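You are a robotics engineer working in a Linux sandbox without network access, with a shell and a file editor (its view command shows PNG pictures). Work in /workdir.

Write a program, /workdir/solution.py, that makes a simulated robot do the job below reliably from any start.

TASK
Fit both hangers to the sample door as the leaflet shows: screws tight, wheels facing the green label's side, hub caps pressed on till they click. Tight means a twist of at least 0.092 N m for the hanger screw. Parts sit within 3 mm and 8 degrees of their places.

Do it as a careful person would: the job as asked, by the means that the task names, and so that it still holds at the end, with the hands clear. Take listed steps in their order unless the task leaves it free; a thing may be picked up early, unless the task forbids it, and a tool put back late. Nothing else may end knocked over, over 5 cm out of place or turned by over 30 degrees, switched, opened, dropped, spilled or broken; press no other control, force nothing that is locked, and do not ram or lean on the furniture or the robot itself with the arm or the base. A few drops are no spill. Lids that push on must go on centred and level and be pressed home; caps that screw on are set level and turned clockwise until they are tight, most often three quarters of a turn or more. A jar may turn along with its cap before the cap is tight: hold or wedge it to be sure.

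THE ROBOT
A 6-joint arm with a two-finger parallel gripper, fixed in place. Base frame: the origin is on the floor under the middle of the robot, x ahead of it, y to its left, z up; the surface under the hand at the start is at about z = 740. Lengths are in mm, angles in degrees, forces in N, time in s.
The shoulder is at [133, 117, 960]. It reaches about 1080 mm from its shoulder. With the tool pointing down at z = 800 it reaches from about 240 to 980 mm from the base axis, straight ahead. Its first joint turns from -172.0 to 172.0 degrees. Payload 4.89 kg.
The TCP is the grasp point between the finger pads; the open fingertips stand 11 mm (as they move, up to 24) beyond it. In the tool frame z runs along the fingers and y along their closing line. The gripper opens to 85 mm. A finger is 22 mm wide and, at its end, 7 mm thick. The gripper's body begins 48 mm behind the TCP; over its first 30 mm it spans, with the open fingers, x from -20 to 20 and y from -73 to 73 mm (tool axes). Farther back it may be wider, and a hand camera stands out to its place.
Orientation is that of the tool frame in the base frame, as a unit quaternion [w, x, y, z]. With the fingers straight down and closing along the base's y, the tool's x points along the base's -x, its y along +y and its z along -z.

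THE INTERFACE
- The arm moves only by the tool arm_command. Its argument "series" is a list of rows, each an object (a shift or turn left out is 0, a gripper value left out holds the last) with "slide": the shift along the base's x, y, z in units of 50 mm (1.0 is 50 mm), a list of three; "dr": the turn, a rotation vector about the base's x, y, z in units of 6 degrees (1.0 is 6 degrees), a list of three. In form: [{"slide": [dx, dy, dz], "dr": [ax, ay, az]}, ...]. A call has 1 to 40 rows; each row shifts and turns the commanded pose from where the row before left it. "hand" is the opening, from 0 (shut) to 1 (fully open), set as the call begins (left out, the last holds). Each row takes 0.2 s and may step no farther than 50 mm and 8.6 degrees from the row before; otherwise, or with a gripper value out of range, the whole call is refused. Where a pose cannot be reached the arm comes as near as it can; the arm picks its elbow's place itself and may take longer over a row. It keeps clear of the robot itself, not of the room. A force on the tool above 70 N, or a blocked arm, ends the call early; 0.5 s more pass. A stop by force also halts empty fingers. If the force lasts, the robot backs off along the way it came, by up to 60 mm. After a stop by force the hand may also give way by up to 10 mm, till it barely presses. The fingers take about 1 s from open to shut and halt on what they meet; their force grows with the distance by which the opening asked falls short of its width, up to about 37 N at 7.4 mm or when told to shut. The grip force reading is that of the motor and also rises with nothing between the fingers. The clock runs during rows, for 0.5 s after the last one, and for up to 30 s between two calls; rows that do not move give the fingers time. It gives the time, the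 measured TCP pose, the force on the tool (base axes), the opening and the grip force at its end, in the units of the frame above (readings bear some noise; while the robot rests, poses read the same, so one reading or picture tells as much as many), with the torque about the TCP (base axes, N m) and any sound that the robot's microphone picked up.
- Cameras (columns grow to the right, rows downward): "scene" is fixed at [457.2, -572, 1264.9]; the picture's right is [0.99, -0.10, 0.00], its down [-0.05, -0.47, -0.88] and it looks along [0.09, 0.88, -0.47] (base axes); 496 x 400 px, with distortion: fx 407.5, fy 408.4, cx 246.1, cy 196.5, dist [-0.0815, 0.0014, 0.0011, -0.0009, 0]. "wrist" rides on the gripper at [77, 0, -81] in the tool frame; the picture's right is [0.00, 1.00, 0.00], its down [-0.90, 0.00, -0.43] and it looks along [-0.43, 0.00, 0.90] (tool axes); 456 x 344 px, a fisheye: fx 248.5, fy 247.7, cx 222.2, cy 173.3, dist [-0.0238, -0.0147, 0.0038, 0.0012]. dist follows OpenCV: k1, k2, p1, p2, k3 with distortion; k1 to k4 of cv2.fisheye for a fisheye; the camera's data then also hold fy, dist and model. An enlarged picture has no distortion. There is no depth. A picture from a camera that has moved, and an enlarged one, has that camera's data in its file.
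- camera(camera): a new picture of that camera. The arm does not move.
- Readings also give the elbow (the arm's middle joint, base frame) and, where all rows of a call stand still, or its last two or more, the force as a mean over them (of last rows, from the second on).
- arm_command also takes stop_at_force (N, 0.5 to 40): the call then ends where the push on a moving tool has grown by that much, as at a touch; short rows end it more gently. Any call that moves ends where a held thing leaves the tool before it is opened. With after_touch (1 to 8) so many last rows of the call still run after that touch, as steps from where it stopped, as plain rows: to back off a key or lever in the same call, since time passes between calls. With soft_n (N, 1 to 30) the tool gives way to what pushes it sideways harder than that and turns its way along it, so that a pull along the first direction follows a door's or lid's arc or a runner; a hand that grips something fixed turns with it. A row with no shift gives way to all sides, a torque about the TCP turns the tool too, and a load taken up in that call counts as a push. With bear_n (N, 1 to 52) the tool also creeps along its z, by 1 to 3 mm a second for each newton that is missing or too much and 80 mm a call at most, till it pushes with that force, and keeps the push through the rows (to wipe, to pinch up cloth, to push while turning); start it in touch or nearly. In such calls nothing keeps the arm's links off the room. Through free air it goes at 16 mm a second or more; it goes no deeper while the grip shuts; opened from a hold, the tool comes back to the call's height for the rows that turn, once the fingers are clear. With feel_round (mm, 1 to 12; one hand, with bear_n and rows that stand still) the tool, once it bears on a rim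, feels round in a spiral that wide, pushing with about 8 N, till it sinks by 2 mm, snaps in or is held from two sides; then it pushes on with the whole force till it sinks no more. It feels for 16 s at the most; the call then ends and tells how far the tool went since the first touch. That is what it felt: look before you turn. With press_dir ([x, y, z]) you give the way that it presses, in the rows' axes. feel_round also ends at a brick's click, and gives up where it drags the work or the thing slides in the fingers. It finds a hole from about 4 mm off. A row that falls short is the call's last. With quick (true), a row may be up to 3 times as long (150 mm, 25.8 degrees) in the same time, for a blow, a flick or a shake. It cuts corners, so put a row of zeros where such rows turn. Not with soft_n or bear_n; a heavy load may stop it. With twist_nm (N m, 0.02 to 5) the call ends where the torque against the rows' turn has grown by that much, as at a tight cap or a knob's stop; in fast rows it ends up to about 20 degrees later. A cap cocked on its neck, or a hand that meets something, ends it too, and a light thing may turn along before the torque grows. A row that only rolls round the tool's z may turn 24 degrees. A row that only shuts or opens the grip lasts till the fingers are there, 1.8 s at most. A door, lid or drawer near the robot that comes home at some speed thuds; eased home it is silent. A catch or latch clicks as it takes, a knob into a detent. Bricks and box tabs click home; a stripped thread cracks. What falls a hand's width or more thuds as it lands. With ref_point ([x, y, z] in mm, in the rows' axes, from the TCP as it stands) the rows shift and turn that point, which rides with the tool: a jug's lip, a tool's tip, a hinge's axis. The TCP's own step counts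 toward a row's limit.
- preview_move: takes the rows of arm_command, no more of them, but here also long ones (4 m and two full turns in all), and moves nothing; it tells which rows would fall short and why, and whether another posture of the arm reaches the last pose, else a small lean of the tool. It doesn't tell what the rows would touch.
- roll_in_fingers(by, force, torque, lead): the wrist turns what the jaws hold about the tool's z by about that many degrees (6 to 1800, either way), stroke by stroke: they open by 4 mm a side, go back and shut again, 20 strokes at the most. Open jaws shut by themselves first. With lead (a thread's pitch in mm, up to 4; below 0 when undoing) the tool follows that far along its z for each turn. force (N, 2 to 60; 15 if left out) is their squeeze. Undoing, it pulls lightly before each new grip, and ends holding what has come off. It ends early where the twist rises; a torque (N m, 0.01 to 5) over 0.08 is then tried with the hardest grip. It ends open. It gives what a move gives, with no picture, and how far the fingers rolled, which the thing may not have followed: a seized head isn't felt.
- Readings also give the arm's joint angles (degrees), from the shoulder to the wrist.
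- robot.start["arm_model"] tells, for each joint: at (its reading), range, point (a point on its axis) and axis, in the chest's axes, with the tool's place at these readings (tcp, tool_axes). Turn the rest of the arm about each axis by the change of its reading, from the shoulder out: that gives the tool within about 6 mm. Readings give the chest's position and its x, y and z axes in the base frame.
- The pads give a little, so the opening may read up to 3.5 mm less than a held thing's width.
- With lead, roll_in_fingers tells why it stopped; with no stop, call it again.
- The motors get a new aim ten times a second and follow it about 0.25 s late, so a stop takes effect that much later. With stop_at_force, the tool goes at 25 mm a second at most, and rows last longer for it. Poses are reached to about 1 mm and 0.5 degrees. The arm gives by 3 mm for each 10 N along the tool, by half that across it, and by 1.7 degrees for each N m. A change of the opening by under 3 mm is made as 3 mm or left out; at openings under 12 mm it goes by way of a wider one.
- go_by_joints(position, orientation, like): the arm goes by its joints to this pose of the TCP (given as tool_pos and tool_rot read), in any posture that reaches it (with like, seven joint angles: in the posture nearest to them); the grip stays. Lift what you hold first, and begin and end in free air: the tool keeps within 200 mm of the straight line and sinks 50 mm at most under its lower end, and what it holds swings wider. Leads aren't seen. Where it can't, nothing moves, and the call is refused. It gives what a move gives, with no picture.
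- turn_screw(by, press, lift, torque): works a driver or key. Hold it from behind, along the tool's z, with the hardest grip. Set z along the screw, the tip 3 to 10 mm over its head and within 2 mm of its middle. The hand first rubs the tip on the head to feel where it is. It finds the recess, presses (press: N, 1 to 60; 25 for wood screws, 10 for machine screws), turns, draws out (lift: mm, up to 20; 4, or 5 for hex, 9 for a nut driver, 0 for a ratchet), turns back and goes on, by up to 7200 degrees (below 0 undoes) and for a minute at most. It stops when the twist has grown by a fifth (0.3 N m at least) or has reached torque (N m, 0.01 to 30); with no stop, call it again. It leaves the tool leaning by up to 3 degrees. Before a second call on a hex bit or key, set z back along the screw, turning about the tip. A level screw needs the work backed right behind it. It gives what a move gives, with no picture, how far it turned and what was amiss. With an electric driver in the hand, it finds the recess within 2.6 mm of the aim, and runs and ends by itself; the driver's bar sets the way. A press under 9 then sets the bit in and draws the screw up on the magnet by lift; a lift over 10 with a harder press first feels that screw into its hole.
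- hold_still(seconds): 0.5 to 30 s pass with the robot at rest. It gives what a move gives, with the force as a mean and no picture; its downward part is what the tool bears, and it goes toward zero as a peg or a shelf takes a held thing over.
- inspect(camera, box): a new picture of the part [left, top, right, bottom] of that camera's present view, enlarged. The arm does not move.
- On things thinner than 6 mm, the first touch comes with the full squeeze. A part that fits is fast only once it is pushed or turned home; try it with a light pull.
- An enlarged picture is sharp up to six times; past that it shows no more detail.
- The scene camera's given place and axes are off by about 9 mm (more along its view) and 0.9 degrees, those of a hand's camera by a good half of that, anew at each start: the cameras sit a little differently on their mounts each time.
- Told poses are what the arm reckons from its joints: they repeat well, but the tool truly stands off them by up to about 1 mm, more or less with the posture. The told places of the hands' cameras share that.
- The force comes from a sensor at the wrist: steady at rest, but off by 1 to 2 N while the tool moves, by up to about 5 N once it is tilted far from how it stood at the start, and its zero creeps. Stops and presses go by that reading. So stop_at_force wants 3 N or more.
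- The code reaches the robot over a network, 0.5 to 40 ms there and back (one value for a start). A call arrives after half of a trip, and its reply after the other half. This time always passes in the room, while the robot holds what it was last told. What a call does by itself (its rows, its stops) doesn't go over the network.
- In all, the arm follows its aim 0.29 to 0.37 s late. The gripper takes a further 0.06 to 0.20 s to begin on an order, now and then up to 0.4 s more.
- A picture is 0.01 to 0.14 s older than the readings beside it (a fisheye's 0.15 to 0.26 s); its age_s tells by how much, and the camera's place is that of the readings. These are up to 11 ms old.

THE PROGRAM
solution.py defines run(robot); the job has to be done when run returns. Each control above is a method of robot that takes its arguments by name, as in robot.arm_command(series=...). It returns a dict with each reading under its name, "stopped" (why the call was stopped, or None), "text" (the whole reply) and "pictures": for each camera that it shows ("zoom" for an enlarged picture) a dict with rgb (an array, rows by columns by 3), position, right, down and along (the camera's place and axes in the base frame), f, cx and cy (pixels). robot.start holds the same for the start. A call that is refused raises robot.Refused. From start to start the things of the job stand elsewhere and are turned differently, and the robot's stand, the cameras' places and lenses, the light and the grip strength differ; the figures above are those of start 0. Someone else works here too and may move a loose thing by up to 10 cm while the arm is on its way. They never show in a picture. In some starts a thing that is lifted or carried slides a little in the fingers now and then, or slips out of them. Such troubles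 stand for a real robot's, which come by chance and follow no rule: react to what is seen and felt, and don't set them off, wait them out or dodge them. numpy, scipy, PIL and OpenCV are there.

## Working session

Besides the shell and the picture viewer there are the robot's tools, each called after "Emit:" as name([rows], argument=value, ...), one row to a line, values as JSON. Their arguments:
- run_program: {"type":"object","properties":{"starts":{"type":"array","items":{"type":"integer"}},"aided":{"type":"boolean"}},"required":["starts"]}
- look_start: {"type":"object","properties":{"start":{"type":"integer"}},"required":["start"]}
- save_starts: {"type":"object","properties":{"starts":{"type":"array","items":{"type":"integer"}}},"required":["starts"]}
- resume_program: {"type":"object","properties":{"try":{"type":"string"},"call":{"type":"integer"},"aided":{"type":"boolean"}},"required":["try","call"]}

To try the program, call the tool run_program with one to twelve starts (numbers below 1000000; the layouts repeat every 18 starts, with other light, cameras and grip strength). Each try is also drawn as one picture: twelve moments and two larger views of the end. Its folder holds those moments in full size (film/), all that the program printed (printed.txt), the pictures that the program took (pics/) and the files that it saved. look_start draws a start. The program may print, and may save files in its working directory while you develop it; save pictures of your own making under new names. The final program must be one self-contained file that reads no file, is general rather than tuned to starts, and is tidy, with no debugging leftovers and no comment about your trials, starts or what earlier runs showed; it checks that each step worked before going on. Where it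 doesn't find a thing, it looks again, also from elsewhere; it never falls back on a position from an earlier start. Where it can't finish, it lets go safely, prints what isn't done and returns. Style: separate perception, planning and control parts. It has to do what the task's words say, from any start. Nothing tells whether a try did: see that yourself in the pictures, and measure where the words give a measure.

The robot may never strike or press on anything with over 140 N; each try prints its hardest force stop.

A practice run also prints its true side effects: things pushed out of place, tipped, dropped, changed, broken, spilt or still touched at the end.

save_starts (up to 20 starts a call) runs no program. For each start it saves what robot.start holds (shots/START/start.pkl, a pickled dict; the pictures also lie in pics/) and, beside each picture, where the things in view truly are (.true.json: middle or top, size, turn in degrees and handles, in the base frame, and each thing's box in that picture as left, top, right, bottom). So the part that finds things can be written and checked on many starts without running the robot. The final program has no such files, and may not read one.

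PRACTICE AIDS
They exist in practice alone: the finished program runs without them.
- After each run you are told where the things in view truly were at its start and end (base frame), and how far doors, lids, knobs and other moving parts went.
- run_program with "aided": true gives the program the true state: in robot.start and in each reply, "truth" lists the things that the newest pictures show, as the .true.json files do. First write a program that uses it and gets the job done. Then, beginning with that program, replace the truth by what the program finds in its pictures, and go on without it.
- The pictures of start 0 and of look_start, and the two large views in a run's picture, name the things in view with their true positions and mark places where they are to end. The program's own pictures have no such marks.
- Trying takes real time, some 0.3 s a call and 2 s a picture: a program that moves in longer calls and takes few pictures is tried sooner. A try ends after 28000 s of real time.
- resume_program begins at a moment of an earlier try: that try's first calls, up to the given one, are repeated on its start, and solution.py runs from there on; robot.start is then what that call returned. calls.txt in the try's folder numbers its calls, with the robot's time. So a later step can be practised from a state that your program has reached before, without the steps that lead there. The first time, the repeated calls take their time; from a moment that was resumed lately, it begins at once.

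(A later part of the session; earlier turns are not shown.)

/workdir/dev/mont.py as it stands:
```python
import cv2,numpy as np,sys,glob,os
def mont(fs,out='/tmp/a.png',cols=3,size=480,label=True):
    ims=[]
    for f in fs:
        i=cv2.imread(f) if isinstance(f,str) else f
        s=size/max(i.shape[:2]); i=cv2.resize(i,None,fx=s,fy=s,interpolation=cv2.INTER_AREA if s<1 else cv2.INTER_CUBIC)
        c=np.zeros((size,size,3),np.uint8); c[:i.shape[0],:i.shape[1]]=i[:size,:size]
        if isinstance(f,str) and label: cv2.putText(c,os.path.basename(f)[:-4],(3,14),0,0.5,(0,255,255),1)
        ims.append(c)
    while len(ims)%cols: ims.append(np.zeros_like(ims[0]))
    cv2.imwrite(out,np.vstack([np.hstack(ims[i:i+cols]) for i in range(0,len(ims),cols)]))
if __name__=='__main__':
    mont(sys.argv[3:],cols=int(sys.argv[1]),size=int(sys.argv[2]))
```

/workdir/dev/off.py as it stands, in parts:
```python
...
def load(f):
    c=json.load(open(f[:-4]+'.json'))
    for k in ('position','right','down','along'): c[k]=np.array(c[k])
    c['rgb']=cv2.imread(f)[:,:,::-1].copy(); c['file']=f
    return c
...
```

```bash
cd /workdir/dev; cat > l6.py <<'EOF'
from lib import *
rows=sum((pickle.load(open(f,'rb')) for f in sys.argv[1:]),[])
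rows=[r for r in rows if not r[4]]
rows.sort(key=lambda r:(r[6][0][1],r[6][0][2],-r[6][0][0]) if r[6] else ('z',0,0))
ims=[]
for s,i,c,wh,edge,cut,res,crop in rows:
    crop=crop.copy()
    if res:
        cv2.putText(crop,f'{res[0][1][:3]}{res[0][2]} {res[0][0]:.2f}',(1,11),0,.42,(0,255,255),1)
        if len(res)>1: cv2.putText(crop,f'{res[1][1][:3]}{res[1][2]} {res[1][0]:.2f}',(1,23),0,.42,(255,255,0),1)
    cv2.putText(crop,f'{s}.{i}'+'c'*int(cut),(1,116),0,.4,(0,255,0),1); ims.append(crop)
print(len(ims)); mont(ims,cols=16,size=104)
EOF
python l6.py /tmp/rows0.pkl /tmp/rows4.pkl
```

```text
182
```

View /tmp/a.png

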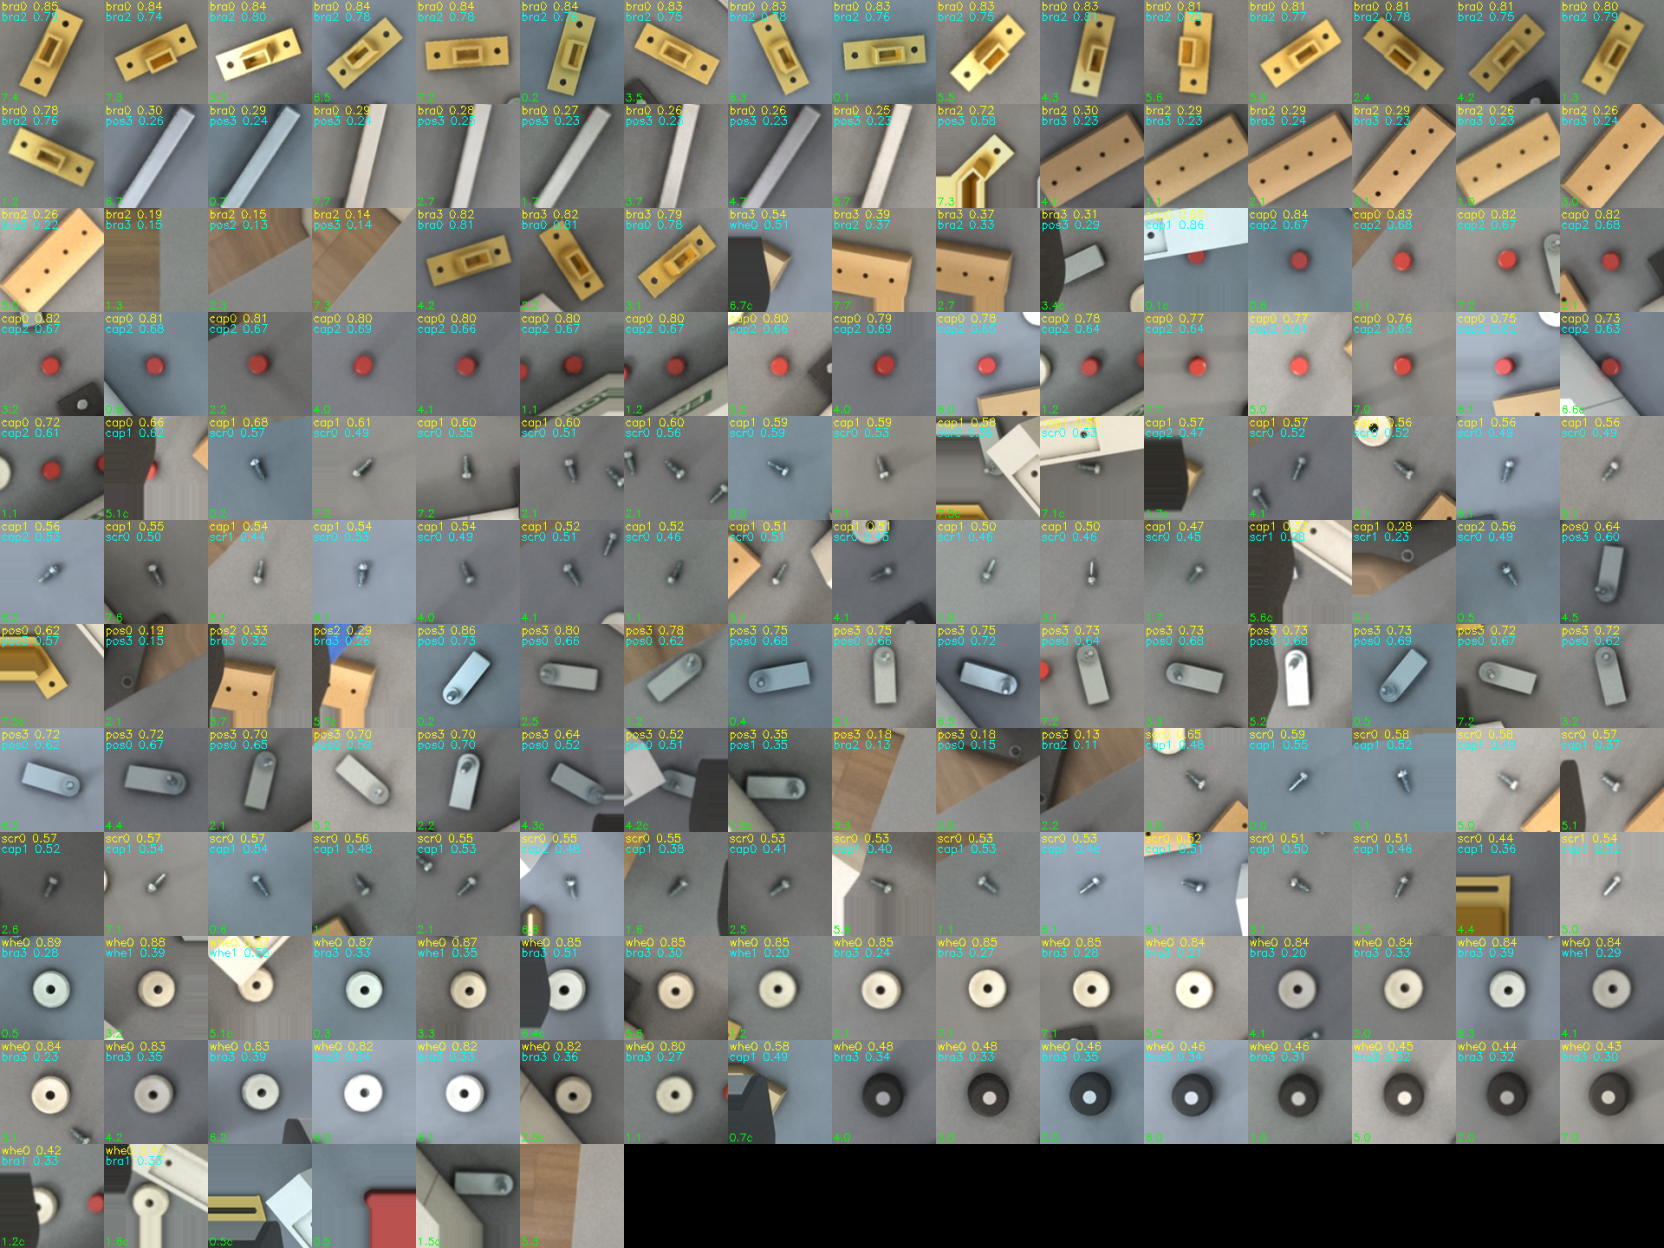

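```bash
cd /workdir/dev; cat > l7.py <<'EOF'
from lib import *
rows=sum((pickle.load(open(f,'rb')) for f in sys.argv[1:]),[])
for name in ('bracket','screw','post','wheel','cap'):
    L=[]
    for s,i,c,wh,edge,cut,res,crop in rows:
        r=[x for x in res if x[1]==name and x[2]==0]
        if r and not cut and r[0][0]>.42 and (res[0][1]==name or name=='screw' and res[0][1]=='cap' and r[0][4][0]-r[0][4][1]<.3) and not(name=='cap' and r[0][4][0]-r[0][4][1]<.3): R,G,B=r[0][4]; L.append((r[0][0],R-G,G-B,(R+G+B)/3,max(wh),min(wh)))
    L=np.array(L); print(name,len(L)); print(np.percentile(L,[0,10,50,90,100],axis=0))
EOF
python l7.py /tmp/rows0.pkl /tmp/rows4.pkl
```

```text
bracket 20
[[ 0.78  0.07  0.43  0.01 82.4  34.4 ]
 [ 0.8   0.14  0.49  0.03 82.94 34.77]
 [ 0.83  0.16  0.52  0.12 84.5  36.44]
 [ 0.84  0.18  0.55  0.2  85.39 38.02]
 [ 0.85  0.19  0.58  0.35 85.9  44.1 ]]
screw 45
[[ 0.44 -0.09 -0.03 -0.5  21.13 12.36]
 [ 0.45 -0.08 -0.02 -0.41 23.11 14.86]
 [ 0.52 -0.05 -0.01 -0.17 25.72 17.08]
 [ 0.57 -0.02  0.01  0.01 28.37 18.41]
 [ 0.65  0.15  0.51  0.26 30.42 19.87]]
post 18
[[ 0.59 -0.06 -0.03  0.15 64.18 30.25]
 [ 0.62 -0.05 -0.    0.16 64.23 32.17]
 [ 0.66 -0.03  0.01  0.25 65.77 34.57]
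 [ 0.7  -0.03  0.02  0.45 67.95 36.09]
 [ 0.73 -0.02  0.03  0.51 68.21 36.89]]
wheel 28
[[ 0.43 -0.01  0.01 -0.81 42.23 39.41]
 [ 0.46  0.01  0.02 -0.77 43.92 40.5 ]
 [ 0.84  0.04  0.09  0.42 46.08 43.97]
 [ 0.87  0.06  0.12  0.46 49.71 48.01]
 [ 0.89  0.06  0.13  0.57 54.93 49.31]]
cap 20
[[ 0.72  0.72  0.06 -0.55 24.3  22.48]
 [ 0.75  0.77  0.06 -0.4  25.05 22.82]
 [ 0.8   0.89  0.09 -0.29 26.97 24.13]
 [ 0.82  0.93  0.11 -0.18 29.24 25.93]
 [ 0.84  0.93  0.11 -0.12 31.25 26.47]]
```

```bash
cd /workdir; cut -c1-230 runs/031_start2/printed.txt | grep -v '^\[{' | head -40; echo ------; cut -c1-400 runs/027_start2/printed.txt | tail -22; cat dev/x10.py; echo; cut -c1-200 runs/030_start2/printed.txt | grep -v '^\[{' | head -40
```

```text
[385] start [523.9  95.2 916.7] F [ 0.8 -0.9 -1.3] op 45.5 0.1  ['taken'] 
located [513.32  30.56 740.  ] [0. 0. 0.] [  0.75 119.62]
30 False 7.4 2.2 25 6; 30 True 7.4 -99.0 25 -1; 38 False 7.3 2.2 32 9; 38 True 5.0 -99.0 32 0; 45 False 7.3 2.2 34 12; 45 True 6.0 -99.0 17 0; 
[397] grip (array([0.28, 0.14, 0.2 ]), array([-0.03,  0.03, -0.08])) F [ 0.17 -0.29 -1.07] op 15.8 32.1  ['stops so far: 3, the hardest at 78 N'] 
inhand shift [0.21 0.04 0.18] turn [ 0.04 -1.29 -0.01] [ 0.84 86.24]
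[405] settled (array([ 0.06, -0.12,  0.12]), array([-0.07,  0.08,  0.25])) F [ 0.3 -0.6 -1.8] op 15.8 32.6  ['stops so far: 3, the hardest at 78 N'] 
[409] in 3 (array([-1.24, -0.13,  0.62]), array([-0.07,  0.08,  0.25])) F [-0.24 -0.84 -1.33] op 15.8 32.4  ['stops so far: 3, the hardest at 78 N'] 
[0.05, -0.13, 0.02]
[413] in 3 (array([-1.04, -0.13,  0.82]), array([-0.07,  0.08,  0.25])) F [-0.6  -0.99 -1.23] op 15.8 33.1  ['stops so far: 3, the hardest at 78 N'] 
[0.06, -0.16, 0.02]
[417] in 5 (array([-1.24, -0.03,  0.42]), array([-0.07,  0.08,  0.25])) F [-0.52 -0.83 -0.79] op 15.8 32.8  ['stops so far: 3, the hardest at 78 N'] 
[-0.01, -0.1, -0.04]
[421] in 8 (array([-0.84,  0.07,  0.92]), array([-0.07,  0.08,  0.25])) F [-2.16 -1.28  0.39] op 15.8 32.9  ['stops so far: 3, the hardest at 78 N'] 
[0.03, -0.07, 0.0]
[425] in 12 (array([ 0.16, -0.33,  1.92]), array([-0.07,  0.23,  0.25])) F [-9.83 -1.37  2.36] op 15.8 32.0  ['stops so far: 3, the hardest at 78 N'] 
[0.06, 0.01, 0.06]
[429] in 16 (array([1.16, 0.07, 1.92]), array([-0.07,  0.23,  0.25])) F [-18.05  -2.12   4.23] op 15.8 32.5  ['stops so far: 3, the hardest at 78 N'] 
[0.05, -0.01, 0.04]
[433] in 20 (array([2.06, 0.27, 1.82]), array([-0.07,  0.23,  0.25])) F [-18.97  -0.95   4.19] op 15.8 32.3  ['stops so far: 3, the hardest at 78 N'] ['heard: snap']
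[0.01, 0.04, -0.03]
[441] done [519.4  94.2 917.6] F [ 1.13 -0.5  -1.23] op 25.7 0.0  ['stops so far: 3, the hardest at 78 N'] 
------
stopped: the twist has grown
[253] after (array([  1.32,  -1.48, -21.82]), array([ 0.46, -0.11,  1.49])) F [-0.7 -0.4 -6.4] op 41.9 32.5 the twist has grown ['heard: click', 'stops so far: 3, the hardest at 78 N', 'turned: 0.0', 'stopped: the twist has grown'] ['heard: click']
[{'centre': [585.0, 123.0, 851.0], 'yaw': -72.0, 'tilt': 0}, {'centre': [585.0, 297.0, 839.0], 'yaw': -111.0, 'tilt': 0}, {'centre': [585.0, 353.0, 839.0], 'yaw': 86.0, 'tilt': 0}]
[259] over (array([-1.07, -0.98, -0.42]), array([ 0.34, -0.23, -0.11])) F [-0.9  0.1 -3.4] op 41.9 31.9  ['stops so far: 3, the hardest at 78 N'] 
time: 403.4
tool_pos: [583.9, 123.0, 1051.0]
tool_rot: [0.004, -0.012, 1.0, 0.001]
contact_force: [-0.8, -0.5, -6.7]
torque: [0.04, -0.08, 0.08]
opening: 41.9
gripper_force: 32.8
joint angles: [-1.3, 5.1, 0.0, 98.4, 104.0, 89.9, -2.7]
elbow: [97.9, 6.1, 1383.1]
chest position: [-0.0, -0.2, 960.0]
chest axes: [[1.0, 0.0, -0.0001], [0.0, 1.0, 0.0], [0.0001, 0.0, 1.0]]
heard: click
stops so far: 3, the hardest at 78 N
turned: 0.0
stopped: the twist has grown
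[260] after (array([ -0.37,  -0.08, -21.72]), array([ 0.11, -0.46,  1.38])) F [-0.8 -0.5 -6.7] op 41.9 32.8 the twist has grown ['heard: click', 'stops so far: 3, the hardest at 78 N', 'turned: 0.0', 'stopped: the twist has grown'] ['heard: click']
[{'centre': [585.0, 297.0, 839.0], 'yaw': -111.0, 'tilt': 0}, {'centre': [585.0, 353.0, 839.0], 'yaw': 86.0, 'tilt': 0}]
[262] end [ 584.   122.9 1081.9] F [-0.5 -0.3 -3.6] op 41.9 33.1  ['stops so far: 3, the hardest at 78 N'] 
def run(robot):
    setup(robot,260); show('start'); print(a.now['torque'])
    for i in range(3): a.call('hold_still',seconds=1); print(a.now['torque'],a.force)
    for i in range(8):
        a.send([{'dr':[0,0,-3/6]}]); print(a.now['torque'],a.force,turn_vector(a.T@pose(R=DOWN.T)),a.sounds)
    truth('screw')
    a.shift([0,0,10]); print(a.now['torque'],a.force); truth('screw')
    print(a.call('turn_screw',by=3600,press=15,lift=4,torque=.3)['text']);a.shift([0,0,30]); truth('screw')

[316] start [530.9 324.5 921.3] F [ 0.8 -0.9 -1.5] op 30.0 0.1  ['taken'] 
38 False 6.7 2.8 24 13; 38 True 6.7 -99.0 24 0; 45 False 6.7 4.7 24 15; 45 True 6.7 -99.0 24 0; 52 False 6.6 6.5 25 19; 52 True -5.4 -99.0 25 0; 
[325] grip (array([-0.36,  0.15,  0.41]), array([ 0.16, -0.1 ,  0.07])) F [ 0.47 -0.88  1.54] op 18.8 32.5  ['stops so far: 3, the hardest at 78 N'] 
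inhand shift [-0.18 -0.1  -0.12] turn [ 0.17  0.67 -0.43] [  0.67 220.71]
[340] settled (array([0.26, 0.3 , 0.18]), array([ 0.17, -0.15,  0.2 ])) F [ 0.9 -0.8 -1.4] op 18.8 33.1  ['stops so far: 3, the hardest at 78 N'] 
[342] in (array([-0.14,  0.3 , -0.12]), array([-0.19, -0.15,  0.18])) F [ 0.38 -0.57 -0.37] op 18.8 32.3  ['stops so far: 3, the hardest at 78 N'] 
[0.07, -0.04, -0.01]
[344] in (array([-0.34,  0.3 , -0.22]), array([-0.14, -0.36,  0.07])) F [ 0.17 -0.7   4.24] op 18.8 32.9  ['stops so far: 3, the hardest at 78 N'] 
[0.08, -0.05, -0.03]
[349] done [529.7  94.5 925.3] F [ 0.49 -1.11 -1.75] op 30.0 0.2  ['stops so far: 3, the hardest at 78 N'] 
located [404.49 -31.16 740.  ] [0. 0. 0.] [  0.72 271.86]
30 False 7.6 7.5 34 8; 30 True 7.6 -99.0 30 -1; 38 False 7.4 7.5 40 11; 38 True 7.4 -99.0 31 0; 45 False 7.3 7.5 45 14; 45 True 7.3 -99.0 29 0; 
[364] grip (array([0.17, 0.13, 0.57]), array([-0.09,  0.16,  0.21])) F [-1.34 -1.11  0.14] op 34.0 32.9  ['stops so far: 3, the hardest at 78 N'] 
inhand shift [-0.01  0.06 -0.01] turn [-0.15  3.27  0.01] [  0.73 223.19]
inhand shift [0.06 0.02 0.05] turn [0.03 3.11 0.13] [  0.57 223.22]
[373] settled (array([ 0.26, -0.29,  0.09]), array([0.05, 0.28, 0.15])) F [ 1.  -1.2 -1.2] op 34.0 33.0  ['stops so far: 3, the hardest at 78 N'] 
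[377] in (array([-7.34,  0.2 , -0.41]), array([0.05, 0.43, 0.15])) F [ 0.4  -0.76 -0.98] op 34.0 32.1  ['stops so far: 3, the hardest at 78 N'] 
[0.0, -0.07, -0.01]
[379] in (array([ 0.86,  0.1 , -0.41]), array([0.05, 0.43, 0.15])) F [-1.02 -1.3  -0.6 ] op 34.0 32.8  ['stops so far: 3, the hardest at 78 N'] 
[0.1, -0.1, 0.11]
[385] done [523.5  95.2 916.7] F [ 0.72 -0.82 -1.22] op 45.5 0.2  ['stops so far: 3, the hardest at 78 N'] 
Traceback (most recent call last):
  File "solution.py", line 873, in run
    T=locate(WHEEL,pose([*p,TZ]),DOWN if p[0]<600 else rot(Z,90)@DOWN,(3,3,0,0,0,0),200)
  File "solution.py", line 803, in locate
    c=carry(T,shape.middle); travel(e.aimed(c,dist,R)); v=e.look(c,shape.radius+8)
                             ~~~~~~^^^^^^^^^^^^^^^^^^^
  File "solution.py", line 796, in travel
    if legs is None: raise Setback(f'no route {P.clearance([a.T,T],body(),without)} {P.kinematics.joints(np.array([a.T,T]))}')
                     ^^^^^^^^^^^^^^^^^^^^^^^^^^^^^^^^^^^^^^^^^^^^^^^^^^^^^^^^^^^^^^^^^^^^^^^^^^^^^^^^^^^^^^^^^^^^^^^^^^^^^^^^^
<run_path>.Setback: no route [ 19.29 -10.43] [[ -7.87  14.54 152.32 218.08  84.31  -4.76]
 [  8.92  27.02 102.18 129.2   90.   -81.08]]
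```

```bash
cd /workdir; ls runs/028_start2; cut -c1-200 runs/028_start2/printed.txt | head -40; grep -n "torque: " runs/027_start2/printed.txt; grep -n turn_screw runs/027_start2/calls.txt runs/027_start2/solution.py | cut -c1-260
```

```text
calls.txt
film
film.png
pics
printed.txt
solution.py
[260] start [ 584.   123.1 1050.9] F [-0.8 -0.5 -6.7] op 41.9 32.4 the twist has grown ['heard: click', 'stops so far: 3, the hardest at 78 N', 'turned: 0.0', 'stopped: the twist has grown'] 
[0.04, -0.08, 0.08]
[0.05, -0.06, 0.08] [-0.8  -0.63 -6.41]
[0.05, -0.08, 0.07] [-0.81 -0.63 -6.19]
[0.05, -0.1, 0.05] [-0.84 -0.62 -5.94]
[0.04, -0.07, 0.78] [-0.6 -0.6 -6.3] [ 0.11 -0.46 -0.23] []
[-0.03, -0.03, 0.96] [-0.5 -0.7 -6.6] [ 0.   -0.46 -3.21] []
[0.04, -0.06, 0.95] [-0.5 -0.7 -6.4] [ 0.   -0.34 -6.07] []
[-0.02, -0.03, 0.99] [-0.3 -0.4 -6.3] [-0.11 -0.34 -8.95] []
[0.07, -0.03, 1.12] [-0.2 -0.9 -6.1] [ -0.11  -0.34 -11.93] []
[-0.05, -0.01, 1.17] [ 0.   0.  -6.7] [  0.    -0.46 -14.7 ] []
[0.0, -0.02, 1.28] [-0.6 -0.3 -7.1] [ -0.12  -0.58 -17.49] []
[-0.01, -0.12, 1.35] [-1.  -0.3 -6.7] [ -0.12  -0.46 -20.51] []
[{'centre': [585.0, 297.0, 839.0], 'yaw': -111.0, 'tilt': 0}, {'centre': [585.0, 353.0, 839.0], 'yaw': 86.0, 'tilt': 0}, {'centre': [584.0, 124.0, 999.0], 'yaw': -110.0, 'tilt': 0}, {'centre': [585.0,
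[-0.13, -0.56, 0.7] [  1.8  -0.5 -29.6]
[{'centre': [585.0, 297.0, 839.0], 'yaw': -111.0, 'tilt': 0}, {'centre': [585.0, 353.0, 839.0], 'yaw': 86.0, 'tilt': 0}, {'centre': [584.0, 124.0, 999.0], 'yaw': -111.0, 'tilt': 1}, {'centre': [585.0,
time: 444.1
tool_pos: [583.8, 123.7, 1051.2]
tool_rot: [0.005, 0.172, 0.985, -0.001]
contact_force: [-0.4, -0.8, -6.7]
torque: [0.1, -0.03, 0.09]
opening: 41.9
gripper_force: 32.6
joint angles: [-1.1, 5.1, 0.0, 98.4, 104.1, 90.2, 18.7]
elbow: [98.1, 5.9, 1383.0]
chest position: [-0.0, -0.2, 960.0]
chest axes: [[1.0, 0.0, -0.0001], [0.0, 1.0, 0.0], [0.0001, 0.0, 1.0]]
heard: click
stops so far: 3, the hardest at 78 N
turned: 0.0
stopped: the twist has grown
[{'centre': [585.0, 297.0, 839.0], 'yaw': -111.0, 'tilt': 0}, {'centre': [585.0, 353.0, 839.0], 'yaw': 86.0, 'tilt': 0}, {'centre': [583.0, 124.0, 1030.0], 'yaw': -110.0, 'tilt': 1}, {'centre': [584.0
6:torque: [-0.03, -0.1, 0.04]
24:torque: [0.03, -0.11, 0.09]
42:torque: [0.04, -0.08, 0.08]
runs/027_start2/calls.txt:246:246 336.4 s turn_screw
runs/027_start2/calls.txt:253:253 369.0 s turn_screw
runs/027_start2/calls.txt:260:260 403.4 s turn_screw
runs/027_start2/solution.py:845:        print(a.call('turn_screw',**kw)['text']); show('after',U); a.shift([0,0,30]); truth('hanger screw')
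```

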